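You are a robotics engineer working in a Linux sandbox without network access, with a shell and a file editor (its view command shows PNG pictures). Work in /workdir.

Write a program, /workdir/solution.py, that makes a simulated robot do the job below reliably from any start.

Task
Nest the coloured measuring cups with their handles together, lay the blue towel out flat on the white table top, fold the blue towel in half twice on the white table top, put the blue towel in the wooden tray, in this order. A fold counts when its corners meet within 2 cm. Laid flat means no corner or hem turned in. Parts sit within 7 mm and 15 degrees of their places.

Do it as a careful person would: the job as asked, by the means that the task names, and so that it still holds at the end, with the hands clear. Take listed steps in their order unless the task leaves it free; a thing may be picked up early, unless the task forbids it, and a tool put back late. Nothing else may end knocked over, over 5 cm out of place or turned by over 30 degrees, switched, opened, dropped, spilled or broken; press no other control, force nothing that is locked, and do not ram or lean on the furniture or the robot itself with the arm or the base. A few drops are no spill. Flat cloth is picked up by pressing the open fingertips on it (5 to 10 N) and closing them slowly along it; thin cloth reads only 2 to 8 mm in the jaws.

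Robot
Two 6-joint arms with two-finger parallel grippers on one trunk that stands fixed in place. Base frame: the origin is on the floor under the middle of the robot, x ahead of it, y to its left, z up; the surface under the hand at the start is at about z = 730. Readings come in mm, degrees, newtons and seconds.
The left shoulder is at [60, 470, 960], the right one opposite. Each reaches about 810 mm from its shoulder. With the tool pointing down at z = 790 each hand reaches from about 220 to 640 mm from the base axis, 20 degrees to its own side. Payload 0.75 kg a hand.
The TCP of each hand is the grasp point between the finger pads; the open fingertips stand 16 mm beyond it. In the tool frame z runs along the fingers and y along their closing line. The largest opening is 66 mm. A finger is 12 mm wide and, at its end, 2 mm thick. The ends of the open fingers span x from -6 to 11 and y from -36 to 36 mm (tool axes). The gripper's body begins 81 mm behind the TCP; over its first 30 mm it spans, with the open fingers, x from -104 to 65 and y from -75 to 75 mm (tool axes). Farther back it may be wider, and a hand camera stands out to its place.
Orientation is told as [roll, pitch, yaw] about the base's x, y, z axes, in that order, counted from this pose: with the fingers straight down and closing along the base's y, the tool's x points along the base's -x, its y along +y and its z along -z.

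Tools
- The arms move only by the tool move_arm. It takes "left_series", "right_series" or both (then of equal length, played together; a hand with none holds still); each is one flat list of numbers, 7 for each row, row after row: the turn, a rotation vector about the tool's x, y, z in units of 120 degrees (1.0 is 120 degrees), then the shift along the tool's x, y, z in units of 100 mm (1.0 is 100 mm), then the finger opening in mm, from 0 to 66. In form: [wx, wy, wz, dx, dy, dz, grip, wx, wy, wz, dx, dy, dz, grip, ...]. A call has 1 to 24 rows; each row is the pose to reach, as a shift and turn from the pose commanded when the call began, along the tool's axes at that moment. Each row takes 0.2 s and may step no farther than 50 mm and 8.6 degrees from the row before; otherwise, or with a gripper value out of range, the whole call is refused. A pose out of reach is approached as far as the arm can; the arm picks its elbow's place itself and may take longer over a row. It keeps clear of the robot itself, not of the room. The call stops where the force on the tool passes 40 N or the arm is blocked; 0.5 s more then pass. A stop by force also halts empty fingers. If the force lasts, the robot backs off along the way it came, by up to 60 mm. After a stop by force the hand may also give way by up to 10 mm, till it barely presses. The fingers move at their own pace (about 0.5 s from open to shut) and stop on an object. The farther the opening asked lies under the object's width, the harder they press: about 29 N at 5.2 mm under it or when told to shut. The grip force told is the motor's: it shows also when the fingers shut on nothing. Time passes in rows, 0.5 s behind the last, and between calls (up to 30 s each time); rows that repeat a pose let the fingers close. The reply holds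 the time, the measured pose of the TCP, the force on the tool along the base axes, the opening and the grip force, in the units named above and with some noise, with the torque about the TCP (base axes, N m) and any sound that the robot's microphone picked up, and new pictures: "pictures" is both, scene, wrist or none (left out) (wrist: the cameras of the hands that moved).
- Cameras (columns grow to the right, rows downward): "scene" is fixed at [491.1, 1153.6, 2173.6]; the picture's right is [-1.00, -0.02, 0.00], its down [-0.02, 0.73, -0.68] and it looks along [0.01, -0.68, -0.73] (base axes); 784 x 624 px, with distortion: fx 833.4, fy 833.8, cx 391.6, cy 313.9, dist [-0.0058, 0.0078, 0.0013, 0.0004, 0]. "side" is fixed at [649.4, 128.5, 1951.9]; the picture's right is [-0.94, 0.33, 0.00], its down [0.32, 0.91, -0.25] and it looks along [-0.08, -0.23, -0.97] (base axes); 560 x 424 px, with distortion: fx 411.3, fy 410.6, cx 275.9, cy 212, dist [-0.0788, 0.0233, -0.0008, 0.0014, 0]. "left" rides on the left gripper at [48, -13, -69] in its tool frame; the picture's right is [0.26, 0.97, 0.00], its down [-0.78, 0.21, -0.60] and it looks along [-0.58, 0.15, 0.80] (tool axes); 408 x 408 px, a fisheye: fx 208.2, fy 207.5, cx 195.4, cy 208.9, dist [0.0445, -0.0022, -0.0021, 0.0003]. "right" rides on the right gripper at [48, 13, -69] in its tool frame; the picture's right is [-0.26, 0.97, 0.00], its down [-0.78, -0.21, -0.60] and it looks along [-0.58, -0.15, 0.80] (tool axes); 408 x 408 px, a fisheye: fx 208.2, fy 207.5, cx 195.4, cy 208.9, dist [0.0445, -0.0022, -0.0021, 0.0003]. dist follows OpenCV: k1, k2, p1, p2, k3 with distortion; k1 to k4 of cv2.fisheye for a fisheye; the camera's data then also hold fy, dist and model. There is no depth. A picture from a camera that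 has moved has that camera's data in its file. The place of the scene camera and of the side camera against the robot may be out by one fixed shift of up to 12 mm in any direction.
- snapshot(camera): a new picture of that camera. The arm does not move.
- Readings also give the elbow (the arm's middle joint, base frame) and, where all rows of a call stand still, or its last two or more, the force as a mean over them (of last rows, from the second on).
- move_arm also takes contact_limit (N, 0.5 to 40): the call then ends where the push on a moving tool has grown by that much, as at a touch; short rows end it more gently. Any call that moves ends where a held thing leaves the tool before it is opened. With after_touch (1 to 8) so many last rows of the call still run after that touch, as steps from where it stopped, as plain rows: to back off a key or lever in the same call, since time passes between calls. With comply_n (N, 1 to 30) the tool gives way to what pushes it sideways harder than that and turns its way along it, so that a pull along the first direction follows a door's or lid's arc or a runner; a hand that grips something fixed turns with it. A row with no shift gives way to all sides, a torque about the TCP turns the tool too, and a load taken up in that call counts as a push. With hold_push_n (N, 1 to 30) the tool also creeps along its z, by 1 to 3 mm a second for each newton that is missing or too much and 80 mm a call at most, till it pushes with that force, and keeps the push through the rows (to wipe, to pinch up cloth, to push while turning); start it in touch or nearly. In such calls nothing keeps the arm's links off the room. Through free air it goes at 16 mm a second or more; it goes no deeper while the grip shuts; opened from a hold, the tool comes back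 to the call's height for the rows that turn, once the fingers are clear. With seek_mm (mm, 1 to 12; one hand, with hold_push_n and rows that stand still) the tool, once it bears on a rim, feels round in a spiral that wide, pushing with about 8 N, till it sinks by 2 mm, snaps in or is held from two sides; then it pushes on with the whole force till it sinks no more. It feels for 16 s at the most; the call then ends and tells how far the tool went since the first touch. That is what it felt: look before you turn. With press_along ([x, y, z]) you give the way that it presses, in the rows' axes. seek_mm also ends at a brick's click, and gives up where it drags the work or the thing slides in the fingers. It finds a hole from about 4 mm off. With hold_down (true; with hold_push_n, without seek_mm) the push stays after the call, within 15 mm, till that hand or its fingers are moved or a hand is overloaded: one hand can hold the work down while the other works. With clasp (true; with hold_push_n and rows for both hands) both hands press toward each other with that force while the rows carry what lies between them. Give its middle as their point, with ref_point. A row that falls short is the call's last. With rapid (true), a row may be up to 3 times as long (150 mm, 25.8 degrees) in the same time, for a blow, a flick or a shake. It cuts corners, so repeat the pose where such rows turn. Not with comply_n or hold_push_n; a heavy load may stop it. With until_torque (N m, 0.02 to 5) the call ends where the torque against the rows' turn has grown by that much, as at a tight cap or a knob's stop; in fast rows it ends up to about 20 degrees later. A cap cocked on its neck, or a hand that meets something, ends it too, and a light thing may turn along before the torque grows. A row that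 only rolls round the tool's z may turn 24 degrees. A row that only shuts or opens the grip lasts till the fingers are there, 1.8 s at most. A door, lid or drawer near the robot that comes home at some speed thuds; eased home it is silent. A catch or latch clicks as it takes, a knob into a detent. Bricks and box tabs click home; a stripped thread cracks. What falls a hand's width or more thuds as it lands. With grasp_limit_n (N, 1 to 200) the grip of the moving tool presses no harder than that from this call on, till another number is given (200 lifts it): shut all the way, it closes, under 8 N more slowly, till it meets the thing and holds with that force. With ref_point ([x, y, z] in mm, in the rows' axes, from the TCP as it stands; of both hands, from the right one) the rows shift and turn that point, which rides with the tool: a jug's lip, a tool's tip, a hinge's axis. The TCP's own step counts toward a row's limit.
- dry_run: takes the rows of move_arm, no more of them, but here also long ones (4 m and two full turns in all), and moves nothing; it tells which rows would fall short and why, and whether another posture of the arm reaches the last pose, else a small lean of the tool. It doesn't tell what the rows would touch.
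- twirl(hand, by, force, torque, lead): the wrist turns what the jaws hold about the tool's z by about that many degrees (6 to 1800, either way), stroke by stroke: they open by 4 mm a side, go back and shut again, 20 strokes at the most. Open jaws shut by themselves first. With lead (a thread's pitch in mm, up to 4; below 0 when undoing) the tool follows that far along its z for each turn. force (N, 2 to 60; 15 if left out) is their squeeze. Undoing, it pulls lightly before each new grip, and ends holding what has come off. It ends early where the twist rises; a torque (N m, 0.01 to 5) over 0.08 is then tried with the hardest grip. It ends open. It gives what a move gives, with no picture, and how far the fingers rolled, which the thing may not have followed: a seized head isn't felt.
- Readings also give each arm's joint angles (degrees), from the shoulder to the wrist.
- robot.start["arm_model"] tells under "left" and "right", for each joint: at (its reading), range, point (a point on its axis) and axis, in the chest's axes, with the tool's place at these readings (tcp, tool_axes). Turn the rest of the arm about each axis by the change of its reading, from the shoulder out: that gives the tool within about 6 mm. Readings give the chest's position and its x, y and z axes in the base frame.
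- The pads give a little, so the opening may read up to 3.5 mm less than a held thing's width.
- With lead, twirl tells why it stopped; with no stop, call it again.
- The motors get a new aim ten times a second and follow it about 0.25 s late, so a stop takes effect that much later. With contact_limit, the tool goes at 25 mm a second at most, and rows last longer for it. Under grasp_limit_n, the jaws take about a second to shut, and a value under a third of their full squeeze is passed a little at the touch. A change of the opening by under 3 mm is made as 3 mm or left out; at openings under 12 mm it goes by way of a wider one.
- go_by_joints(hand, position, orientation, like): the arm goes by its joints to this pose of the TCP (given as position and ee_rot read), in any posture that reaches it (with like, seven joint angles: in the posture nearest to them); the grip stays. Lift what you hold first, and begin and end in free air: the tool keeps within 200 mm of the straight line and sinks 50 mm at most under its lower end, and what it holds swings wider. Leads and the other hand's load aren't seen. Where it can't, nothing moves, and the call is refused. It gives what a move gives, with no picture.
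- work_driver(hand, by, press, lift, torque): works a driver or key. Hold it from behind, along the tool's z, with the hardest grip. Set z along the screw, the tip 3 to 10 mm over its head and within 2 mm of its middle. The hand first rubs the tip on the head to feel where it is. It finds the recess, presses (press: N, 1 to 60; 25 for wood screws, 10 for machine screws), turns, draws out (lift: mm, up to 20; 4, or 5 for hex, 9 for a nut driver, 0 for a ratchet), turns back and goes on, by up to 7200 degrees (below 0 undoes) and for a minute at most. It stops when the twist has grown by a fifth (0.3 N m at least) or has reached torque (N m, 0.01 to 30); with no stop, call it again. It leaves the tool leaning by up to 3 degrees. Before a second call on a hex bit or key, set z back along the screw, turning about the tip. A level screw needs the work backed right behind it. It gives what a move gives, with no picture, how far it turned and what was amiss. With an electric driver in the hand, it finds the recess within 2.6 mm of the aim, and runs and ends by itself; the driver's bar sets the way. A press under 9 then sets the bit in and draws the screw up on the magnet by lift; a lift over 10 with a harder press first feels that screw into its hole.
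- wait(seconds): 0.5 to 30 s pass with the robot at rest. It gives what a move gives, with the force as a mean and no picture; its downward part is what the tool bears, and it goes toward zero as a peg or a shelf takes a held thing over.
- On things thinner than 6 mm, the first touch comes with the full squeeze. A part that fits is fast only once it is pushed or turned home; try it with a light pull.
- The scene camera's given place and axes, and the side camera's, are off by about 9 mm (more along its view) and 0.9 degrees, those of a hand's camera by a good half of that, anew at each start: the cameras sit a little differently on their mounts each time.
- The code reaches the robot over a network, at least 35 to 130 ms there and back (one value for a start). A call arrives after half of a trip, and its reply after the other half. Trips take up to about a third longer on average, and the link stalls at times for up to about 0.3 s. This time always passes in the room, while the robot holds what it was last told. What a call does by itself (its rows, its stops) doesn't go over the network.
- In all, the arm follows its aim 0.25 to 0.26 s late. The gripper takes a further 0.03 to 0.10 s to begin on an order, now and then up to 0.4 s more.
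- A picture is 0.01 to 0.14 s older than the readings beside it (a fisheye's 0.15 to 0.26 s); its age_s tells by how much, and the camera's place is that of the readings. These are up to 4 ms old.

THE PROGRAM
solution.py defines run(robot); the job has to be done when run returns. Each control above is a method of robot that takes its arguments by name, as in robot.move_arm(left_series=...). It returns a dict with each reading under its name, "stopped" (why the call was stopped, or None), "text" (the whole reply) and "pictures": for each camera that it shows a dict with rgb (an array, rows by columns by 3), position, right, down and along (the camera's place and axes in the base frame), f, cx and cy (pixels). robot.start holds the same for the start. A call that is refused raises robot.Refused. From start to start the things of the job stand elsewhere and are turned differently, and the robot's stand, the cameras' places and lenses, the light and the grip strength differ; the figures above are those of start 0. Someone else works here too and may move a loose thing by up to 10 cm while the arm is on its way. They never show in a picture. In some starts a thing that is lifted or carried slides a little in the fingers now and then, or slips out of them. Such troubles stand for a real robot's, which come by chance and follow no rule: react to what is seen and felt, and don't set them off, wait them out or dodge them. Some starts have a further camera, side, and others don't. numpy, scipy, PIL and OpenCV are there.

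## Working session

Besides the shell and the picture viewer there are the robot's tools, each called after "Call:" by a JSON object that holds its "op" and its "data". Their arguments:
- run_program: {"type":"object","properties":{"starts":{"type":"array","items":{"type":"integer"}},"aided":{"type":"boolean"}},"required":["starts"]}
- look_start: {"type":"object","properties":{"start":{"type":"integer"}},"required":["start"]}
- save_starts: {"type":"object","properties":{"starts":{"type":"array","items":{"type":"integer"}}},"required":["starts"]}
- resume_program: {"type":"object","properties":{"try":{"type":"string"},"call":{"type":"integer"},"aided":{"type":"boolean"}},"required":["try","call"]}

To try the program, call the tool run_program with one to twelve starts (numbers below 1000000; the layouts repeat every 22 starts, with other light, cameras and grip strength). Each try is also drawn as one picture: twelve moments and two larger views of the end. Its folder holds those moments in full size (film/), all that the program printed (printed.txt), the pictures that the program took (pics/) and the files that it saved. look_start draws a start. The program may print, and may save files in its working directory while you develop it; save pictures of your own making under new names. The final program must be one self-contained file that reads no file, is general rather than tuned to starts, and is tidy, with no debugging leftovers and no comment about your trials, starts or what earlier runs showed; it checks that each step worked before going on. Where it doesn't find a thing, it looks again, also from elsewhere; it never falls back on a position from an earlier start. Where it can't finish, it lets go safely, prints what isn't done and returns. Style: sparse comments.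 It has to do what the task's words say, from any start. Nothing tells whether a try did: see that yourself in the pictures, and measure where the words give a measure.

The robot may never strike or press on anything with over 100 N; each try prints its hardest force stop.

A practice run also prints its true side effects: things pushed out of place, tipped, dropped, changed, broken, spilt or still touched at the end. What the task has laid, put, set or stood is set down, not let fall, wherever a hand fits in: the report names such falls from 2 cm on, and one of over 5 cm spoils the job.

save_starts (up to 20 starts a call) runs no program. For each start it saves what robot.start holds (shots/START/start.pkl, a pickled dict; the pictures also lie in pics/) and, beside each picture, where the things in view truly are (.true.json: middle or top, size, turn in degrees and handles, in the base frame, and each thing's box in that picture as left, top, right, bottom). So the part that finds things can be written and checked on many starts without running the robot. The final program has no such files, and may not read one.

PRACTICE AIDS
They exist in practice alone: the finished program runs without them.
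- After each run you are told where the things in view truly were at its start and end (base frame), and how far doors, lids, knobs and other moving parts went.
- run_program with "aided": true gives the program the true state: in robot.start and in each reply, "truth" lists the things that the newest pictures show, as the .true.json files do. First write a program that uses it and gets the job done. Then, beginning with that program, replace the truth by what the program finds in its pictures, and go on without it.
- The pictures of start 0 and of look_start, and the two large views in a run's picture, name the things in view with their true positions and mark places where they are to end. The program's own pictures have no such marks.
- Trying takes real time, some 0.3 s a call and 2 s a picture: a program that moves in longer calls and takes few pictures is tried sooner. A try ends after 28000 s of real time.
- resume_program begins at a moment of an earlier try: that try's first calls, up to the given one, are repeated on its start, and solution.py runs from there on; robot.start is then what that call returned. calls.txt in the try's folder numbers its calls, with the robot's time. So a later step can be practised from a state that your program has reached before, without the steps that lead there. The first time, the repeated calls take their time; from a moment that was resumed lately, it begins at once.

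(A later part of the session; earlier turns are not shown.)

```bash
cd /workdir && cat src/p2_arm.py dev/devlib.py dev/e3.py
```

```text
# ---------------------------------------------------------------- arms

JOINTS = [0, 1, 3, 4, 5, 6]
STIFFNESS = np.array([3700.0, 3700.0, 4500.0, 2000.0, 2000.0, 1000.0])  # N mm per degree
STAND_FRONT, STAND_TOP = 187.0, 855.0


def finger_points(opening, side):
    """Points on the edges of one finger, in the tool's frame."""
    s = np.linspace(0, 1, 12)[:, None, None]
    tip = np.array([[-6, 0, 15], [11, 0, 15], [-6, 3, 15], [11, 3, 15]])
    root = np.array([[-22, 0, -62], [22, 0, -62], [-22, 44, -62], [22, 44, -62]])
    return (tip + s * (root - tip) + [0, opening / 2, 0]).reshape(-1, 3) * [1, side, 1]


HAND = np.vstack([finger_points(50, -1), finger_points(50, 1),
                  [[x, y, -58] for x in (35, 68) for y in (-32, 0, 32)],
                  [[x, side * y, -81] for x, y in ((-104, 10), (-60, 45), (0, 75), (35, 55), (65, 10)) for side in (-1, 1)],
                  [[-104, 0, -125]],
                  [50 * heading(angle) + UP * z for angle in range(0, 360, 45) for z in (-130, -200)]])


def clearance(T):
    """How far the hand, in one pose or each of many, stays from the robot's stand."""
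    x, z = (T[..., k, :3] @ HAND.T + T[..., k, 3:] for k in (0, 2))
    return np.where(z < STAND_TOP, x - STAND_FRONT, 999).min(-1)


class Arm:
    """Kinematics of one arm. errors holds those of its joint readings, camera mount and base, six each."""

    def __init__(self, name, start):
        model, chest = start["arm_model"][name], np.array(start["chest position"], float).round()
        self.name = name
        self.zero = np.array(model["at"])[JOINTS]
        self.points = np.array(model["point"])[JOINTS] + chest
        self.axes = unit(np.array(model["axis"])[JOINTS])
        self.limits = np.array(model["range"])[JOINTS]
        self.home = pose(model["tcp"] + chest, Rotation.from_matrix(np.array(model["tool_axes"]).T).as_matrix())
        self.shoulder = self.points[1]
        self.errors = np.zeros(18)
        self.blur = 0.0
        self.read(start)
        self.mount = inv(self.forward(self.q)) @ View(start["pictures"][name]).pose
        self.goal = self.q.copy()
        self.aim = None
        self.way = np.zeros(6)
        self.offset = np.zeros(3)
        self.grip = OPEN

    def forward(self, q, jacobian=False):
        R, t, axes, points = np.eye(3), np.zeros(3), [], []
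        for axis, point, angle in zip(self.axes, self.points, q - self.zero):
            axes.append(R @ axis)
            points.append(R @ point + t)
            R = R @ turn(axis * angle)
            t = points[-1] - R @ point
        T = pose(t, R) @ self.home
        if not jacobian:
            return T
        axes = np.array(axes)
        return T, np.vstack([np.radians(np.cross(axes, T[:3, 3] - points).T), axes.T])

    def miss(self, q, target):
        T, J = self.forward(q, True)
        return np.r_[target[:3, 3] - T[:3, 3], turn_of(target[:3, :3] @ T[:3, :3].T)], J

    def solve(self, target, q=None):
        """Joint readings at which the tool truly has this pose; None if out of reach."""
        q = (self.goal if q is None else q) + self.errors[:6]
        target = inv(self.base(self.errors)) @ shifted(target, self.offset)
        for _ in range(40):
            e, J = self.miss(q, target)
            if np.abs(e).max() < 0.01:
                q = q - self.errors[:6]
                return q if self.room(q) > 0 else None
            step = np.linalg.solve(J.T @ J + 1e-3 * np.eye(6), J.T @ e)
            q = q + step * min(1, 15 / np.abs(step).max())
        return None

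    def seed(self, target):
        """Joint angles near those of a usual posture for this pose."""
        azimuth = bearing(target[:3, 3] - self.shoulder)
        roll = wrap(bearing(-target[:3, 0]) - azimuth)
        side = np.sign(self.axes[0, 2])
        return np.array([side * azimuth, 30, 80, 0, 70, -side * roll])

    def room(self, q):
        """Least distance to a joint's limit or to the stretched elbow."""
        spare = np.minimum(q - self.limits[:, 0], self.limits[:, 1] - q) - 1
        return min(spare.min(), q[2] + self.errors[2] - 24)

    def read(self, reply):
        told = np.array(reply[self.name + "_joint angles"])[JOINTS]
        R = Rotation.from_euler("xyz", reply[self.name + "_ee_rot"], degrees=True).as_matrix() @ DOWN
        e, J = self.miss(told, pose(reply[self.name + "_position"], R))
        self.q = told + np.linalg.solve(J.T @ J + 2 * np.eye(6), J.T @ e)
        self.width, self.squeeze = reply[self.name + "_width"], reply[self.name + "_grasp_force"]
        self.force = np.array(reply.get(self.name + "_mean force", reply[self.name + "_ft_force"]))

    def base(self, errors):
        return pose(self.shoulder) @ nudge(errors[12:]) @ pose(-self.shoulder)

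    def tool(self, q=None):
        return self.base(self.errors) @ self.forward((self.q if q is None else q) + self.errors[:6])

    def wanted(self):
        return shifted(self.tool(self.goal), -self.offset)

    def trim(self, height=True):
        """Makes up, from now on, for what the tool misses its goal by in free air."""
        error = (self.tool() - self.wanted())[:3, 3]
        self.offset[:2] -= (0.7 * error[:2]).clip(-2.5, 2.5)
        self.offset[2] = (self.offset[2] - height * error[2]).clip(-9, 9)

    def holds(self):
        return self.grip == 0 and self.width > 0.8

    def camera(self, q, errors=None):
        errors = self.errors if errors is None else errors
        return self.base(errors) @ self.forward(q + errors[:6]) @ self.mount @ nudge(errors[6:12])

    def lag(self, q, way):
        """How far each joint stays off its aim when it moves the given way (-1 to 1)."""
        T = self.forward(q)
        reach = norm((T[:3, 3] - 200 * T[:3, 2] - self.shoulder)[:2])
        rising = np.array([-0.15, 0.35, -0.1, -0.13, -0.25, -0.2])
        falling = np.array([0.15, 0.0052 * reach, 0.85, 0.13, 0.25, 0.2])
        return (rising + falling) / 2 + way * (rising - falling) / 2

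    def aims(self, goals, push=0.0):
        """Joint aims that make the soft joints follow these goals, pressing down with push newtons."""
        aims = []
        for q in goals:
            step = q - self.goal
            self.way = np.where(np.abs(step) > 0.02, np.sign(step), self.way)
            self.goal = q
            torque = -push * np.degrees(self.forward(q, True)[1][2])
            aims.append(q - self.lag(q, self.way) + torque / STIFFNESS)
        return aims


class Rig:
    """Moves the arms in the true frame and takes their pictures."""

    def __init__(self, robot):
        self.robot = robot
        self.left, self.right = self.arms = [Arm(name, robot.start) for name in ("left", "right")]
        self.stopped = None

    def note(self, reply):
        for arm in self.arms:
            arm.read(reply)
        self.stopped = reply["stopped"] or ("out of reach" if "out of reach" in reply["text"] else None)

    def command(self, arm, aim):
        """Goes by the joints; unlike rows, this does not depend on what was commanded before."""
        T = arm.forward(aim)
        angles = Rotation.from_matrix(T[:3, :3] @ DOWN).as_euler("xyz", degrees=True)
        try:
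            self.note(self.robot.go_by_joints(hand=arm.name, position=T[:3, 3].tolist(), orientation=angles.tolist(),
                                              like=np.insert(aim, 2, 0).tolist()))
        except self.robot.Refused as refusal:
            self.stopped = str(refusal)
        arm.aim = arm.q.copy() if self.stopped else aim

    def jump(self, arm, q):
        self.command(arm, arm.aims([q])[0])
        self.check_stop([arm])

    def check_stop(self, arms):
        """After a stop the arms are told to stay where they are."""
        reason = self.stopped
        if reason:
            for arm in arms:
                arm.goal, arm.way = arm.q.copy(), np.zeros(6)
                self.command(arm, arm.aims([arm.goal])[0])
            raise Trouble(f"move stopped: {reason}")

    def send(self, aims, grips=None, landed=False, **options):
        """Plays joint aims, given per arm as lists of equal length, with an opening for each.

        Cloth that buckles between fingers on the table counts as lost now and then; landed plays on through that.
        """
        arms, rows = list(aims), []
        last = {arm: arm.aim for arm in arms}
        for k in range(len(aims[arms[0]])):
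            steps = [gap(arm.forward(last[arm]), arm.forward(aims[arm][k])) for arm in arms]
            parts = max(1, *(math.ceil(max(d / 46, a / 8)) for d, a in steps))
            for s in np.arange(1, parts + 1) / parts:
                rows.append({arm: (last[arm] + s * (aims[arm][k] - last[arm]),
                                   grips[arm][k] if grips and arm in grips else arm.grip) for arm in arms})
            last = {arm: aims[arm][k] for arm in arms}
        while rows:
            series, played = {}, 24
            for arm in arms:
                origin, numbers = inv(arm.forward(arm.aim)), []
                for row in rows[:played]:
                    arm.aim, arm.grip = row[arm]
                    T = origin @ arm.forward(arm.aim)
                    numbers += [*turn_of(T[:3, :3]) / 120, *T[:3, 3] / 100, arm.grip]
                series[arm.name + "_series"] = [float(x) for x in numbers]
            self.note(self.robot.move_arm(**series, **options))
            lost = landed and re.search(r"row (\d+).*left the tool", self.stopped or "")
            if lost:
                played = int(lost[1])
                for arm in arms:
                    self.command(arm, rows[played - 1][arm][0])
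            else:
                self.check_stop(arms)
            rows = rows[played:]

    def follow(self, paths, step=35.0, swing=7.0):
        """Takes each arm along straight lines through its list of poses, all arms in step."""
        goals = {arm: [arm.goal] for arm in paths}
        last = {arm: arm.wanted() for arm in paths}
        for targets in zip(*paths.values()):
            targets = dict(zip(paths, targets))
            gaps = [gap(last[arm], T) for arm, T in targets.items()]
            count = max(1, *(math.ceil(max(d / step, a / swing)) for d, a in gaps))
            for arm, T in targets.items():
                for s in np.arange(1, count + 1) / count:
                    q = arm.solve(blend(last[arm], T, s), goals[arm][-1])
                    if q is None:
                        raise Trouble(f"the {arm.name} hand cannot reach {T[:3, 3].round()}")
                    goals[arm].append(q)
            last = targets
        self.send({arm: arm.aims(qs[1:]) for arm, qs in goals.items()})

    def move(self, arm, *targets, **pace):
        self.follow({arm: targets}, **pace)

    def travel(self, goals):
        """Takes each arm to its joint angles along a straight line in joint space."""
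        count = 1
        for arm, q in goals.items():
            arm.offset[:2] = 0
            poses = [arm.forward(arm.goal + s * (q - arm.goal)) for s in np.linspace(0, 1, 9)]
            d, a = np.max([gap(A, B) for A, B in zip(poses, poses[1:])], 0) * 8
            count = max(count, math.ceil(d / 42), math.ceil(a / 7.5))
        shares = np.arange(1, count + 1) / count
        self.send({arm: arm.aims([arm.goal + s * (q - arm.goal) for s in shares]) for arm, q in goals.items()})

    def lower(self, targets, heights, step=4.0):
        """Descends in stages to these heights over the targets; the first stage has to end in free air."""
        for stage, height in enumerate(heights):
            for arm in targets if stage else ():
                arm.trim(height=stage == 1)
            self.follow({arm: [shifted(T, UP * height)] for arm, T in targets.items()}, step=step)

    def fingers(self, arms, opening, step=OPEN):
        rows = max(1, int(min(abs(arm.grip - opening) for arm in arms) / step))
        grips = {arm: np.linspace(arm.grip, opening, rows + 1)[1:] for arm in arms}
        self.send({arm: [arm.aim] * rows for arm in arms}, grips)

    def look(self, *arms):
        """Pictures from the hands at rest, with their cameras' true poses."""
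        self.note(self.robot.wait(seconds=0.5))
        views = [View(self.robot.snapshot(camera=arm.name)["pictures"][arm.name]) for arm in arms]
        for view, arm in zip(views, arms):
            view.arm, view.q, view.opening, view.pose = arm, arm.q.copy(), arm.width, arm.camera(arm.q)
        return [balance(view) for view in views]

import pickle, time, copy
np.set_printoptions(precision=1, suppress=True, linewidth=200)
say=print
_dbg=[]
def print(*a,**k):
    if 'View' in globals() and not _dbg and QUIET: _dbg.append(open('dbg.txt','w'))
    say(*a,**(dict(file=_dbg[0],flush=True) if _dbg else {}))
QUIET=False
class Timeout(BaseException): pass
class Rec:
    limit=1e9
    def __init__(s, robot):
        s.rig=None; s.base=0; s.robot=robot; s.start=robot.start; s.Refused=robot.Refused; s.log=[('start',{},robot.start)]; s.last=robot.start; s.t=robot.start.get('t',0)
    def __getattr__(s,name):
        f=getattr(s.robot,name)
        def g(**kw):
            if s.t>s.limit: raise Timeout()
            t0=time.time(); r=f(**kw); r['wall']=time.time()-t0; r['arms']=copy.deepcopy([a.__dict__ for a in s.rig.arms]) if s.rig else None; s.log.append((name,kw,r)); s.last=r; s.t=r.get('t',s.t); r.get('stopped') and print('STOP',r['stopped'][:60]); return r
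        return g
    def save(s): print('wall',round(sum(r.get('wall',0) for _,_,r in s.log[1:])),'pics',round(sum(r.get('wall',0) for n,_,r in s.log[1:] if n=='snapshot')),'sim',round(s.t-s.start['t'])); pickle.dump(s.log,open('log.pkl','wb'))
def towel_truth(rec,cam='side'):
    r=rec.snapshot(camera=cam)
    for o in r.get('truth',[]) if isinstance(r.get('truth'),list) else r.get('truth',{}).get('things',[]):
        if 'towel' in o['name']: return o
def things(r):
    t=r.get('truth',[]); return t['things'] if isinstance(t,dict) else t
def true_cups(truth):
    out={}
    D=[120,90,82,70,61,52,39]
    for o in truth:
        if 'measure' in o['name']:
            i=int(np.argmin([abs(o['size'][1]-d) for d in D])); a=math.radians(o['yaw'])
            out[i]=np.array([o['centre'][0]-25*math.cos(a),o['centre'][1]-25*math.sin(a),o['yaw'],*o['foot_top_z'],o['tilt']])
    return out
def keep(obj,name='state.pkl'):
    rig=obj.rig; rb=rig.robot; rig.robot=None
    d=dict(arms=[a.__dict__ for a in rig.arms],cups=[{k:v for k,v in c.__dict__.items() if k not in('pinches','stations')} for c in obj.cups],bare=obj.bare)
    pickle.dump(d,open(name,'wb')); rig.robot=rb
def restore(rec,path):
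    d=pickle.load(open(path,'rb'))
    rig=Rig.__new__(Rig); rig.robot=rec; rig.stopped=None; rig.arms=[]
    for a in d['arms']:
        arm=Arm.__new__(Arm); arm.__dict__.update(a); rig.arms.append(arm)
    rig.left,rig.right=rig.arms; rec.rig=rig
    return rig,d
def gauge(run):
    d=pickle.load(open(f'/workdir/runs/{run}/survey.pkl','rb')); s=int(run.split('start')[1])%22
    import json,glob
    tr={}
    for f in glob.glob(f'/workdir/shots/{s}/pics/*.true.json'):
        t=json.load(open(f)); tr.update(true_cups(t['things'] if isinstance(t,dict) else t))
    ks=[k for k in tr if d['cups'][k]['pose'] is not None]
    A=np.array([tr[k][:2] for k in ks]); B=np.array([d['cups'][k]['pose'][:2,3] for k in ks])
    a,b=A-A.mean(0),B-B.mean(0); th=math.atan2((a[:,0]*b[:,1]-a[:,1]*b[:,0]).sum(),(a*b).sum())
    G=pose((0,0,0),turn(UP*math.degrees(th))); G[:2,3]=B.mean(0)-G[:2,:2]@A.mean(0)
    return G
def tw(rec,G,label='',cam='side'):
    o=towel_truth(rec,cam)
    if o is None: print(label,'towel not in view'); return None
    c=carry(G,o['own_corners']); print(label,'call',len(rec.log)-1+rec.base,c.round().astype(int).tolist(),'open',o['lies_open'],'top',o['top_z'],{k:v for k,v in o.items() if k not in('name','centre','corners','top_z','own_corners','lies_open','box')} or ''); return c
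def resume(rec,run,call):
    """call: number in calls.txt of that run"""
    log=pickle.load(open(f'/workdir/runs/{run}/log.pkl','rb'))
    total=int(open(f'/workdir/runs/{run}/calls.txt').read().strip().split('\n')[-1].split()[0]); i=call-(total-(len(log)-1)); assert i>0
    rig=Rig.__new__(Rig); rig.robot=rec; rig.stopped=None; rig.arms=[]
    for a in log[i][2]['arms']:
        arm=Arm.__new__(Arm); arm.__dict__.update(a); rig.arms.append(arm)
    rig.left,rig.right=rig.arms; rec.rig=rig; rec.base=call
    if 'left_width' in log[i][2]: rig.note(log[i][2])
    return rig
def report(rig): print('   ',*[f'{a.name} {tip_of(a.tool())} err {a.tool()[:3,3]-a.wanted()[:3,3]} w {a.width} g {a.squeeze} f {a.force};' for a in rig.arms])
def shots(rig,*names):
    rig.note(rig.robot.wait(seconds=0.5))
    for n in names: rig.robot.snapshot(camera=n)
def meets(c): print('   meet 0-3',(c[0]-c[3]).round(),'1-2',(c[1]-c[2]).round(),'0-1',(c[0]-c[1]).round(),'3-2',(c[3]-c[2]).round())
def spread4(c): return round(max(norm(a-b) for a in c for b in c))
def truth_of(rec):
    for n,k,r in rec.log[::-1]:
        for o in things(r):
            if 'towel' in o['name']:
                c=np.array(o['own_corners']); d=lambda i,j:round(norm(c[i]-c[j]))
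                return f"open {o['lies_open']} top {o['top_z']} sides {d(0,1),d(1,2),d(2,3),d(3,0)} diag {d(0,2),d(1,3)} {c.astype(int).tolist()}"
        if n=='snapshot': break
    return ''

def truth_towel(rec):
    for n,k,r in rec.log[::-1][:12]:
        for o in things(r):
            if 'towel' in o['name']: return o
def flaw(o):
    """how far each own corner is from the best fitting true rectangle"""
    c=np.array(o['own_corners'])[:,:2]; best=None
    for m in (1,-1):
        A=np.array([[-215,-146*m],[215,-146*m],[215,146*m],[-215,146*m]],float); w=np.ones(4)
        for _ in range(12):
            a,b=A-w@A/w.sum(),c-w@c/w.sum(); th=math.atan2((w*(a[:,0]*b[:,1]-a[:,1]*b[:,0])).sum(),(w[:,None]*a*b).sum())
            e=norm(a@turn(UP*math.degrees(th))[:2,:2].T-b); w=1/(9+e**2)
        if best is None or e.sum()<best.sum(): best=e
    order=sorted(range(4),key=lambda k:(c[k,0]>c[:,0].mean(),-c[k,1]))
    return best[order].round().astype(int)
RES=[]
def probe(rig,label,*cams):
    rec=rig.robot
    if not hasattr(rec,'log'): return
    if cams!=('scene',): rig.note(rec.wait(seconds=0.5))
    for c in cams: rec.snapshot(camera=c)
    note(rec,label,w=[a.width for a in rig.arms],sq=[a.squeeze for a in rig.arms],tips=[tip_of(a.tool()) for a in rig.arms])
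def note(rec,label,**k):
    o=None
    for n,kw,r in rec.log[::-1]:
        if n!='snapshot' or o is not None: break
        o=next((x for x in things(r) if 'towel' in x['name']),None)
    RES.append(dict(label=label,call=len(rec.log)-1,t=rec.t,o=o,**k))
import random, traceback, os
def pairs(o):
    c=np.array(o['own_corners']); return round(norm(c[0]-c[1])),round(norm(c[2]-c[3]))
class Dev(Towel):
    used=None; o=None; views=0; stage=0; trials=0; var=None
    def mark(s,m): rec=s.rig.robot; s.out.append(m); print('##',m,len(rec.log)-1,round(rec.t),truth_of(rec))
    def scan(s):
        chart=Towel.scan(s); rec=s.rig.robot; s.o=o=truth_towel(rec); share=chart.area/LENGTH/WIDTH; used,s.used=s.used,None; s.last=used
        note(rec,'scan',share=share,used=used,laid=list(s.laid),truth=o)
        if o is None: s.mark('?')
        elif used=='F': s.mark('F'+'/'.join(map(str,flaw(o))))
        elif used=='rough': s.mark('r')
        elif used=='f1': s.mark(f'h{max(pairs(o))}')
        elif used=='f2': s.mark(f"q{spread4(np.array(o['own_corners']))}")
        elif used=='st': s.mark(f"e{spread4(np.array(o['own_corners']))}")
        return chart
    def trail(s):
        l=Towel.trail(s); s.mark(f't{l:.0f}'); return l
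    def lies_flat(s,chart):
        o=s.o; rec=s.rig.robot
        if o is None or not chart.whole or o['lies_open']<0.93 or chart.area<0.9*LENGTH*WIDTH: return False
        f=flaw(o); fl=chart.flaws(*SIZES[0])
        if fl[0]<20 and fl[1]<20 and s.views<2 and s.last:
            s.views+=1; note(rec,'closeups',flaw=f,flaws=Chart(chart.views+s.corner_views(chart.rectangle())).flaws(*SIZES[0]),far=fl)
        return f.max()<=9 and o['lies_open']>=0.97 or (s.lays>=3 or rec.t>LIMIT-350) and f.max()<=28 and o['lies_open']>=0.95
    def folded(s,chart,folds):
        share=chart.area/LENGTH/WIDTH; note(s.rig.robot,'folded',folds=folds,flaws=chart.flaws(*SIZES[folds]),share=share,truth=truth_towel(s.rig.robot))
        return chart.whole and abs(share*2**folds-0.98)<0.25
    def vary(s,fold):
        s.var=s.R.choice([5,9,13,17]),s.R.choice([54,66,66]),s.R.choice('TL'); fold.push,fold.opening=s.var[:2]
    def pinch_crease(s,poses,fold):
        rig=s.rig
        if fold is FOLDS[0] or s.var[2]=='T': Towel.pinch_crease(s,poses,fold)
        else:
            for arm in rig.arms: alight(rig,{arm:poses[arm]}); rub(rig,[arm],11,fold.push)
            nip(rig,rig.arms)
        note(rig.robot,'var',var=s.var if fold is FOLDS[1] else None)
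    def fold(s,chart,fold):
        rig=s.rig; k=FOLDS.index(fold)+1
        if k==2:
            for n in range(s.trials):
                if n and n%3==0: chart=s.scan()
                s.vary(fold); note(rig.robot,'trial',n=n); middle,width,lying,leans=s.find_crease(chart,fold)
                s.pinch_crease(s.bar(fold,middle,width,lying,leans),fold); probe(rig,'shut','left','right')
                rub(rig,rig.arms,fold.opening,9); rise(rig,rig.arms)
            if s.trials: s.used='f1'; chart=s.scan()
            s.trials=0 if s.trials else 12; s.vary(fold); s.out.append(str(s.var).replace(' ','').replace("'",''))
        note(rig.robot,f'fold{k}',box=chart.rectangle()); Towel.fold(s,chart,fold); s.used=f'f{k}'; s.lays=0
    def pick(s):
        d=s.R.choice([32,42]); s.scoop=(d,s.R.choice([5,8]),s.R.choice([68,50]),*s.R.choice([(d+6,5),(d+6,0.5),(22,0.5)]))
    def stow(s,box):
        rig=s.rig; first=box
        for n in range(3):
            s.pick(); note(rig.robot,'stowtrial',scoop=s.scoop,box=box,truth=s.o); park(rig,rig.left); s.scoop_up(box); s.lay_down(first.mean(0),135); s.used='st'
            chart=s.scan(); box=chart.rectangle()
            if not s.folded(chart,2): raise Trouble('spoilt')
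        s.pick(); note(rig.robot,'stow',scoop=s.scoop,box=box,truth=s.o); Towel.stow(s,box)
    def stowed(s):
        ok,seen=Towel.stowed(s); o=truth_towel(s.rig.robot); note(s.rig.robot,'stowed',ok=ok,truth=o)
        s.mark(f"s{o and spread4(np.array(o['own_corners']))}{'+' if ok else '-'}"); return ok,seen
    def let_go(s):
        import sys; e=sys.exc_info()[1]
        if e is not None: note(s.rig.robot,'trouble',e=str(e)); s.used=None; s.mark('!'+str(e)[-9:].replace(' ','_'))
        Towel.let_go(s)
def run(robot):
    global QUIET; QUIET=True
    rec=Rec(robot); rec.limit=LIMIT; out=[]; R=random.Random(int(abs(robot.start['left_position'][0]*977+robot.start['right_position'][1]*131)*10))
    m=re.search(r'start(\d+)',os.getcwd())
    try:
        rig=Rig(rec); rec.rig=rig; N=Nesting(rig); N.survey(); keep(N,'survey.pkl')
        N.nest(); park(rig,*rig.arms); keep(N); T=Dev(rig,N.cups); T.out=out; T.R=R; T.trials=12*(int(m[1])%2 if m else R.randrange(2)); T.mark(f'N{round(rec.t)}/{len(N.failed)}')
        for k in range(6):
            try:
                T.finish(); T.mark(f'DONE{rec.t:.0f}')
                if rec.t>LIMIT-300: break
            except Trouble as e: T.mark('!!'+str(e)[-9:])
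            except Exception as e: print(traceback.format_exc()); T.mark('CRASH '+repr(e)[:40]); T.let_go()
    except (Trouble,Timeout) as e: out.append('END '+str(e))
    finally: rec.save(); pickle.dump(RES,open('res.pkl','wb')); say(' '.join(out))
LIMIT=1650
```

```bash
cd /workdir && ls runs | sed 's/_start.*//' | uniq -c | awk '{printf "%s:%s ", $2, $1}'; echo; for r in runs/04[4-9]* runs/05[0-5]*; do echo "$(basename $r): $(grep -v '^wall' $r/printed.txt | tail -1 | cut -c1-230)"; done | tail -100
```

```text
003:1 004:4 005:1 006:4 007:4 008:2 009:2 010:2 011:1 012:1 013:1 014:1 015:1 016:1 017:1 018:1 019:1 020:1 021:1 022:1 023:1 024:1 025:1 026:1 027:1 028:1 029:1 030:1 031:1 032:1 033:1 034:1 035:1 036:1 037:1 038:1 039:1 040:1 041:1 042:1 043:1 044:12 045:1 046:12 047:1 048:1 049:12 050:12 051:1 052:1 053:1 054:12 055:12 056:1 057:1 
044_start0: FAILED the towel is not folded in the tray
044_start1: FAILED the towel is not folded in the tray
044_start10: FAILED the cups are not nested
044_start13: FAILED the tray is not to be seen
044_start16: FAILED the cups are not nested
044_start17: FAILED the towel is not folded in the tray
044_start2: FAILED the towel is not folded in the tray
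044_start3: FAILED the towel is not folded in the tray
044_start4: FAILED the towel is not folded in the tray
044_start5: FAILED the tray is not to be seen
044_start6: FAILED the towel is not folded in the tray
044_start7: FAILED the cups are not nested
045_start16: left hand would fall short: row 12, 13, 14, 15, 16, 17, 18, 19, 20, 21, 22, 23, 24 (row 12: the arm would meet the robot's body; short by 4.0 mm and 0.0 degrees; no clear posture reaches the last pose from here)
046_start0: N408/0 | 0.18 | !rner is not to be seen | 0.21 | 0.60 | A0.82[  4   2  90 103] | F0.97[4 5 1 3] | F0.96[ 8  2 20  1] | F0.94[19  3 34  2] | F0.92[ 1  4 81 13] | F0.93[ 1  4 80  8] | F0.93[ 1  4 75 13] | F0.97[13  2 28  1] | F0.97[
046_start1: N399/3 | 0.18 | 0.50 | A0.65 | !pinch missed the towel | A0.66 | !pinch missed the towel | A0.66 | !s now the measured one | A0.14 | 0.41 | !s now the measured one | 0.21 | 0.28 | 0.50 | A0.67 | A0.73 | F0.89[ 0  0 45 79] | FAILED
046_start10: N339/0 | 0.18 | 0.59 | A0.75 | F0.96[ 3  2  7 11] | F0.97[1 2 4 4] | F0.99[3 2 2 2] | fold1 True (8, 7) | fold2 False 30 | FAILED the tray is not to be seen
046_start13: N407/0 | 0.18 | !corner is out of reach | 0.21 | !pinch missed the towel | 0.38 | !the towel slipped | 0.37 | !pinch missed the towel | 0.38 | !pinch missed the towel | 0.38 | !pinch missed the towel | 0.39 | 0.35 | 0.55 | A0.76 |
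046_start16: N327/1 | 0.19 | !corner is out of reach | 0.22 | 0.43 | 0.56 | A0.67 | A0.56 | A0.58 | A0.56 | A0.80[ 17   0  59 110] | !s now the measured one | F0.20 | 0.49 | 0.56 | A0.78 | A0.78 | FAILED not flat
046_start17: N381/0 | 0.17 | 0.56 | A0.68 | A0.83[ 2  3 71 79] | F0.98[1 4 1 2] | F0.98[4 1 2 1] | F0.98[2 2 3 1] | fold1 False (16, 15) | fold2 False 271 | FAILED bad fold
046_start2: N372/0 | 0.18 | !rner is not to be seen | 0.23 | !pinch missed the towel | 0.22 | !pinch missed the towel | 0.23 | 0.53 | A0.79 | F0.80 | A0.75 | A0.81[ 8  1 60 79] | F0.78 | A0.89[32  1  9 18] | F0.75 | F0.86[32  1 68  1] | F0.86
046_start3: N460/1 | 0.18 | !rner is not to be seen | 0.24 | 0.40 | 0.40 | 0.61 | A0.63 | A0.60 | A0.71 | A0.62 | !pinch missed the towel | A0.63 | A0.75 | F0.97[4 5 1 2] | F0.97[5 3 1 2] | FAILED 
046_start4: N346/0 | 0.20 | 0.46 | !corner is out of reach | 0.18 | !pinch missed the towel | 0.20 | 0.56 | A0.75 | F0.97[ 4  1 26  1] | !s now the measured one | F0.91[11 14  0 30] | F0.95[ 0  1  1 37] | F0.98[2 4 2 1] | FAILED move stopped:
046_start5: N403/0 | 0.17 | 0.42 | 0.51 | A0.63 | !s now the measured one | 0.20 | 0.31 | !corner is out of reach | 0.21 | !corner is out of reach | 0.17 | !corner is out of reach | 0.28 | 0.50 | 0.50 | FAILED 
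046_start6: N329/0 | 0.19 | 0.50 | 0.58 | A0.64 | A0.70 | A0.71 | !pinch missed the towel | A0.71 | A0.74 | A0.56 | A0.73 | !the towel slipped | F0.90[ 5  1  1 41] | A0.93[11  1  6  5] | F0.95[2 1 3 9] | fold1 False (11, 8) | FAILED the creas
046_start7: N368/0 | 0.20 | 0.42 | 0.41 | !s now the measured one | 0.26 | 0.38 | 0.25 | 0.52 | A0.79 | A0.75 | !pinch missed the towel | A0.74 | F0.87[54  1  0  7] | A0.92[24  1  6  4] | F0.90[40  6  1  3] | FAILED 
047_start10: 
048_start6: 
049_start11: N363/0  ! of reach  !the towel   A0   ! of reach  CRASH error("OpenCV(4.12.0) /io/opencv/modules     !the towel  !the towel  A0 F2:39 A0 !the towel  !the towel  !sured one  A0 !sured one  A0 F0:54 A1 !l slipped  A1 END 
049_start12: N413/0  ! of reach    A0 A0 !sured one  A0 F1:64 A2 F2:48 A0 !the towel  !the towel  A0 F0:56 !the towel  F3:42 !the towel  A2 F0:53 !the towel  !the towel  A2 !l slipped  !the towel  F2:63 A0  A0 A0 END 
049_start13: N406/0     A0 F3:89 F2:7 F1:69 F0:52 A0 !the towel  !sured one  !the towel  !the towel  !the towel  F1:34  CRASH error("OpenCV(4.12.0) /io/opencv/modules CRASH error("OpenCV(4.12.0) /io/opencv/modules     A0 !the towel  F3:8 h5 EN
049_start14: N400/1   ! of reach  ! of reach  CRASH error("OpenCV(4.12.0) /io/opencv/modules CRASH error("OpenCV(4.12.0) /io/opencv/modules CRASH error("OpenCV(4.12.0) /io/opencv/modules CRASH error("OpenCV(4.12.0) /io/opencv/modules
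049_start15: N487/0   !the towel  ! of reach  ! of reach  ! of reach  ! of reach   ! of reach      A0 A0 F2:8 !the towel  !sured one  F3:9 F1:71 F0:83 !sured one  !the towel  A2 END 
049_start18: N466/1   ! of reach   ! of reach   A0 !the towel  !sured one  F2:10 F0:5 F1:23 !the towel  !the towel  !the towel  !the towel  A3 !sured one  !the towel  !sured one  !sured one  A0 !the towel  F3:7 h9 !sured one ! of reach END 
049_start19: N500/1   A0 !l slipped  A0 A0 F1:54 A0 !the towel  !the towel  A0 F0:19  A0 F2:67 A3 !sured one  !the towel  F3:5 h51 q277 s340-  END 
049_start2: N423/0  ! of reach  ! of reach  !sured one  !the towel CRASH error("OpenCV(4.12.0) /io/opencv/modules CRASH error("OpenCV(4.12.0) /io/opencv/modules CRASH error("OpenCV(4.12.0) /io/opencv/modules CRASH error("OpenCV(4.12.0) /io/op
049_start20: N398/1  ! of reach  ! of reach  !the towel   A0  A0 F0:51 F1:71 A0 !sured one  !sured one  A0 F3:22 A0 !the towel  !the towel  !the towel  !the towel  !the towel  !the towel  !the towel  !sured one  A0 !the towel  A0 A2 A0 F2:32 A
049_start21: N406/0    A0 A0   !l slipped  ! of reach    ! of reach     !the towel  ! of reach   !sured one  ! of reach  END 
049_start8: N440/2  !the towel  ! of reach  ! of reach  ! of reach  ! of reach  ! of reach    A0 !the towel  F2:52 A0 !sured one  F0:124 A0 !the towel  !the towel  !the towel  !the towel  !the towel  !l slipped  A0  A0  END 
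049_start9: N372/0   A0 F1:15 F0:20 F2:54 A3 !the towel  !the towel  !the towel  !the towel  !l slipped  F0:84 !the towel  F0:46 A2 A0  A0 F2:22 F2:26 !sured one  A2 A0 F1:30 F0:97  A0 F3:28 A0 A0 !sured one  ! of reach END 
050_start22: N387/1 - - !sured_one - - - - r !l_slipped - !sured_one - r D89 a42 e29 r F40 b29 C43 - - - - - - - - - !the_towel - - END 
050_start24: END the cups are not nested
050_start25: N647/4 - - !the_towel - - - - - - - - - - - - - r r !the_towel - r C11 h15 !e_fingers h19 !_of_reach h21 - - END 
050_start30: N390/2 - - - !sured_one - - r D31 !the_towel - A22 B36 r !sured_one - r F7 c18 !sured_one - E54 a20 D21 c24 B15 !the_towel - f25 h35 !_of_reach h42 - - - - - END 
050_start31: END the cups are not nested
050_start32: N376/1 - - - - - - - - - - - - - - r !the_towel - d110 r r r F52 c36 B50 a51 - - - - END 
050_start33: N464/3 - - - - - F67 !the_towel - C21 b11 E54 D56 !the_towel - r r !the_towel - A19 a14 - - - - - - - - - - END 
050_start35: N445/1 - - - - - - - - r F5 c13 A24 e7 B20 D20 r r e44 r r B18 h31 !e_fingers h31 q88 s33- - - - END 
050_start36: N416/0 - - !the_towel - - - - r A29 c26 D16 f14 E3 r B3 h8 !_of_reach h8 !_of_reach h8 !sured_one h8 !_of_reach h8 - - - - !the_towel - - - - - !the_towel - !the_towel - !the_towel END 
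050_start38: N338/1 - - - !the_towel - - - - - - - - r A76 D45 b30 F25 !sured_one - C26 e35 C29 f60 - - - - - - END 
050_start41: N507/1 - - - - - - - - - - - - - - - - - - - - - - E13 END 
050_start43: N347/0 - - - - - - - - - r E16 d19 F22 a18 B33 c17 F16 C26 - - - - - - - - r END 
051_start22: T a place is out of reach
052_start22: T move stopped: stopped in row 1 (right hand): the held thing left the tool; the commanded pose is now the measured one
053_start22: full 3.9/5.5/8.4s 2.4/32.7 2.4/33.8 2.4/32.8 2.4/33.1 41, 246) [[540, -226, 731], [439, -319, 816], [550, -266, 731], [487, -93, 731]]
054_start44: [7.5] N319/0 t366 !the_towel t408 r F2/2/1/5 h4 !e_fingers !e_fingers !_of_reach s42.110:44+ DONE890 t228 t420 t354 !sured_one t350 t388 END 
054_start45: [200] N365/0 t182 t442 r F2/4/1/32 F6/4/1/2 h21 !e_fingers !e_fingers !e_fingers !e_fingers !e_fingers !24._767.] !24._767.] !_of_reach s15.80:77+ DONE1157
054_start46: [7.5] N441/1 t404 !sured_one t392 r r F3/3/3/1 h17 !e_fingers q61 s42.55:29+ DONE979
054_start47: [200] N493/0 t404 !sured_one t430 r t456 t416 t438 t302 t320 t406 t410 END 
054_start53: [200] N386/1 t204 t400 F185/0/394/0 t444 F6/25/1/149 F5/1/2/8 h31 !_of_reach !_of_reach s42.80:68- t376 t388 t428 t430 END 
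054_start54: [7.5] N653/2 t396 !sured_one t396 t444 r F1/6/4/1 h31 q165 s15.110:179- !the_towel t298 END 
054_start57: [200] N473/1 t430 t386 t412 r r !the_towel r F0/3/2/19 r F1/5/3/21 h39 !_of_reach s15.80:59- t316 END 
054_start58: [7.5] N377/0 t378 !sured_one t312 !sured_one t336 t360 t472 r r r t402 r r r F0/3/6/2 h14 !e_fingers !e_fingers !e_fingers END 
054_start60: [7.5] N374/0 t414 r F83/2/0/3 r F1/36/4/1 r F51/1/21/37 r !sured_one F0/82/75/30 r t436 t392 t444 !the_towel r END 
054_start61: [200] N440/1 t196 t426 F2/1/2/7 h6 !_of_reach s15.80:226- t276 t432 F66/325/3/2 !the_towel !the_towel !the_towel !_of_reach t284 t414 END 
054_start62: [7.5] N418/2 !!o be seen t288 t388 r F16/1/4/4 r F3/6/3/2 h7 !e_fingers !e_fingers !_of_reach s42.80:41+ DONE1041
054_start63: [200] N465/2 !the_towel t386 t396 F116/53/0/1 r F7/4/2/2 h28 q42 s42.55:51+ DONE959
055_start64: N426/0 !the_towel t344 t408 t354 t404 t444 r t458 r F1/2/2/1 h8 (13,54,L) q40 !_of_reach !_of_reach !_of_reach !_of_reach !_of_reach !_of_reach !_of_reach !_of_reach !_of_reach !_of_reach !_of_reach !_of_reach !_of_reach !_of_reac
055_start65: N396/1 t384 t492 r F0/8/1/16 r F1/9/3/8 h34 h43 (17,66,T) q54 !_of_reach !_of_reach !_of_reach !_of_reach !_of_reach !_of_reach !_of_reach !_of_reach !_of_reach !_of_reach !_of_reach !_of_reach !_of_reach !_of_reach !_of_reach !_o
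055_start66: N375/1 t372 t384 t228 t286 t444 r F3/0/4/0 h9 (9,54,T) q222 !_of_reach !_of_reach !_of_reach !_of_reach !_of_reach !_of_reach !_of_reach !_of_reach !_of_reach !_of_reach !_of_reach !_of_reach !_of_reach !_of_reach !_of_reach !_of_
055_start67: N433/2 t178 t430 r !the_towel !the_towel !the_towel r F3/44/2/159 r F1/6/1/4 h11 h48 (17,66,L) !e_fingers (13,66,T) q74 !_of_reach !_of_reach !_of_reach !_of_reach !_of_reach !_of_reach !_of_reach !_of_reach !_of_reach !_of_reach 
055_start68: N391/0 t394 r r r r r F1/4/5/2 h31 (13,54,T) q163 !_of_reach !_of_reach !_of_reach !_of_reach !_of_reach !_of_reach !_of_reach !_of_reach !_of_reach !_of_reach !_of_reach !_of_reach !_of_reach !_of_reach !_of_reach !_of_reach !_of
055_start69: END the cups are not nested
055_start70: N356/0 t322 t364 t348 t460 !sured_one r F53/3/6/12 r F8/8/1/14 r F1/6/4/20 h32 (5,54,L) q184 !_of_reach !_of_reach !_of_reach !_of_reach !_of_reach !_of_reach !_of_reach !_of_reach !_of_reach !_of_reach !_of_reach !_of_reach !_of_
055_start71: N448/1 t300 t422 !the_towel r r r r r F1/11/2/8 r F1/6/1/6 h7 !sured_one END 
055_start72: N332/1 t354 t402 r F0/4/6/8 h34 (5,54,T) q179 !_of_reach !_of_reach !_of_reach !_of_reach !_of_reach !_of_reach !_of_reach !_of_reach !_of_reach !_of_reach !_of_reach !_of_reach !_of_reach !_of_reach !_of_reach !_of_reach !_of_rea
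055_start73: N476/1 t342 t394 t320 t416 !the_towel t342 t386 r F0/3/4/1 h18 h64 (17,66,L) !sured_one (13,66,L) END 
055_start74: N398/0 t446 r t396 t452 t436 !the_towel !the_towel !the_towel !the_towel !sured_one r F6/1/1/4 h2 (13,54,T) q16 !_of_reach !_of_reach !_of_reach !_of_reach !_of_reach !_of_reach !_of_reach !_of_reach !_of_reach !_of_reach !_of_rea
055_start75: N405/1 t306 t356 t366 t402 r F1/6/4/1 !_of_reach !_of_reach !_of_reach !_of_reach !_of_reach !_of_reach !_of_reach !_of_reach !_of_reach !_of_reach !_of_reach !_of_reach !_of_reach !_of_reach !_of_reach !_of_reach !_of_reach !_of_
```

```bash
cd /workdir && for d in src_050 src_054; do echo == $d; sed -n '/# Stowing/,/def finish/p' $d/p7_towel.py; done; cat tmp/rs.py; cat tmp/a7.py
```

```text
== src_050
    # Stowing

    def stow(self, box):
        """Takes the folded towel by the middle of its spine and draws it over the rim into the tray."""
        rig, arm = self.rig, self.rig.right
        depth, push, high = self.scoop
        inward = bearing(box[2] - box[1]) + 90
        pin = (box[1] + box[2]) / 2 + depth * heading(inward)
        park(rig, rig.left)
        self.look_at_tray()
        hover(rig, {arm: scooping(pin, inward, OPEN)}, OPEN)
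        alight(rig, {arm: scooping(pin, inward, OPEN)})
        openings = steps(OPEN, 0)
        stroke(rig, {arm: [shifted(scooping(pin, inward, opening), UP * 2) for opening in openings]}, openings, push)
        probe(rig, 'scooped', 'right')  # DEBUG
        if not arm.holds():
            raise Trouble("the folded towel did not come up between the fingers")
        centre, across = self.tray[:3, 3], heading(yaw_of(self.tray) + 90)
        points = [pin + UP * 12, pin - 50 * heading(inward) + UP * 0.75 * high]
        points += [centre + s * across + UP * (height - TRAY_FLOOR) for s, height in
                   ((210, high), (100, high), (40, max(50, 0.65 * high)), (-10, 35), (depth - 80, TRAY_FLOOR + 12))]
        tail, stations = pin + 90 * heading(inward), []
        for start, end in zip(points, points[1:]):
            for point in np.linspace(start, end, math.ceil(norm(end - start) / 14), endpoint=False):
                inward = bearing(tail - point)
                tail = point + 90 * heading(inward)
                stations.append({arm: outstretched(arm, scooping(point, inward, 0))})
        k = next(k for k, station in enumerate(stations) if (tip_of(station[arm]) - centre) @ across < 215)  # DEBUG
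        sweep(rig, stations[:k]); probe(rig, 'dragged', 'scene'); stations = stations[k:]  # DEBUG
        sweep(rig, stations)
        pin = at(points[-1], centre[2])
        rig.lower({arm: scooping(pin, inward, 0)}, [12, 3])
        probe(rig, 'landed', 'right')  # DEBUG
        openings = steps(6, 26)
        stroke(rig, {arm: [shifted(scooping(pin, inward, opening), UP * 3) for opening in openings]}, openings, 1)
        rig.move(arm, *[shifted(arm.wanted(), UP * height - s * heading(inward)) for s, height in ((0, 10), (12, 30), (25, 80))], step=12)

    def stowed(self):
        """Tells whether the towel lies folded within the tray, and returns what is seen of it."""
        chart = Chart(self.look_at_tray(2), TABLE + TRAY_FLOOR + 3)
        inside = chart.whole and (np.abs(carry(inv(self.tray), chart.outline)[:, :2]) < np.array(TRAY[:2]) / 2 - 5).all()
        return inside and self.folded(chart, 2), chart

    @staticmethod
    def folded(chart, folds):
        error, blunt = chart.flaws(*SIZES[folds])
        return error < 15 and blunt < 17

    def finish(self):
== src_054
    # Stowing

    def stow(self, box):
        """Takes the folded towel by the middle of its spine and draws it over the rim into the tray."""
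        rig, arm = self.rig, self.rig.right
        depth, push, high = self.scoop
        grasp = scooping if depth > 25 else lambda pin, inward, opening: fingertips(pin, inward)
        inward = bearing(box[2] - box[1]) + 90
        pin = (box[1] + box[2]) / 2 + depth * heading(inward)
        park(rig, rig.left)
        self.look_at_tray()
        hover(rig, {arm: grasp(pin, inward, OPEN)}, OPEN)
        alight(rig, {arm: grasp(pin, inward, OPEN)})
        openings = steps(OPEN, 14)
        stroke(rig, {arm: [shifted(grasp(pin, inward, opening), UP * 2) for opening in openings]}, openings, push)
        nip(rig, [arm])
        probe(rig, 'scooped', 'right')  # DEBUG
        if not arm.holds():
            raise Trouble("the folded towel did not come up between the fingers")
        centre, across = self.tray[:3, 3], heading(yaw_of(self.tray) + 90)
        points = [pin + UP * 12, pin - 50 * heading(inward) + UP * 0.75 * high]
        points += [centre + s * across + UP * (height - TRAY_FLOOR) for s, height in
                   ((210, high), (100, high), (40, max(50, 0.65 * high)), (-10, 35), (depth - 80, TRAY_FLOOR + 12))]
        tail, stations = pin + 90 * heading(inward), []
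        for start, end in zip(points, points[1:]):
            for point in np.linspace(start, end, math.ceil(norm(end - start) / 14), endpoint=False):
                inward = bearing(tail - point)
                tail = point + 90 * heading(inward)
                stations.append({arm: outstretched(arm, grasp(point, inward, 0))})
        k = next(k for k, station in enumerate(stations) if (tip_of(station[arm]) - centre) @ across < 215)  # DEBUG
        sweep(rig, stations[:k]); probe(rig, 'dragged', 'scene'); stations = stations[k:]  # DEBUG
        sweep(rig, stations)
        pin = at(points[-1], centre[2])
        rig.lower({arm: grasp(pin, inward, 0)}, [12, 3])
        probe(rig, 'landed', 'right')  # DEBUG
        openings = steps(6, 26 if depth > 25 else OPEN)
        stroke(rig, {arm: [shifted(grasp(pin, inward, opening), UP * 3) for opening in openings]}, openings, 1 if depth > 25 else 3)
        rig.move(arm, *[shifted(arm.wanted(), UP * height - s * heading(inward)) for s, height in ((0, 10), (12, 30), (25, 80))], step=12)

    def stowed(self):
        """Tells whether the towel lies folded within the tray, and returns what is seen of it."""
        chart = Chart(self.look_at_tray(2), TABLE + TRAY_FLOOR + 3)
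        inside = chart.whole and (np.abs(carry(inv(self.tray), chart.outline)[:, :2]) < np.array(TRAY[:2]) / 2 - 5).all()
        return inside and self.folded(chart, 2), chart

    @staticmethod
    def folded(chart, folds):
        error, blunt = chart.flaws(*SIZES[folds])
        return error < 15 and blunt < 17

    def finish(self):
exec(open('/workdir/tmp/vw.py').read())
import glob
def res(run): return pickle.load(open(f'/workdir/runs/{run}/res.pkl','rb'))
def runs(p): return sorted([d.split('/')[-1] for d in glob.glob(f'/workdir/runs/{p}*')],key=lambda s:int(s.split('start')[1]))
def pic(log,call,cam):
    for j in range(call,call-4,-1):
        n,k,r=log[j]
        if n=='snapshot' and k['camera']==cam: return r['pictures'][cam]
def crop(p,centre,half,size):
    v=View(p); u=v.project(np.array(centre,float)); u=u.round().astype(int); im=np.pad(v.rgb,((200,200),(200,200),(0,0)))[u[1]+200-half:u[1]+200+half,u[0]+200-half:u[0]+200+half,::-1]
    return np.ascontiguousarray(cv2.resize(im,(size,size),interpolation=cv2.INTER_CUBIC))
def sheet(ims,cols,name='m'):
    ims=list(ims)
    while len(ims)%cols: ims.append(0*ims[0])
    cv2.imwrite(f'/workdir/tmp/{name}.png',np.vstack([np.hstack(ims[i:i+cols]) for i in range(0,len(ims),cols)]))
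def label(im,s,y=18,c=(0,0,220)): cv2.putText(im,s,(4,y),0,0.55,c,2); return im
exec(open('/workdir/tmp/rs.py').read())
for r in runs('055'):
    R=res(r); out=[]; last=None
    for e in R:
        if e['label']=='scan' and e['truth'] and e['truth']['lies_open']>0.8:
            c=np.array(e['truth']['own_corners']); m=c.mean(0); pos=['nf'[int(p[0]>m[0])]+'RL'[int(p[1]>m[1])] for p in c]
            up=np.cross(c[1]-c[0],c[2]-c[1])[2]>0
            s=f"{(e['used'] or '-')[0]}{'+' if up else '-'}[{pos[1]}{c[1,2]-730:.0f} {pos[3]}{c[3,2]-730:.0f}|{c[0,2]-730:.0f} {c[2,2]-730:.0f}]"
            if s!=last: out.append(f"{e['t']:.0f}"+s)
            last=s
    say(r[9:],*out[:12])
```

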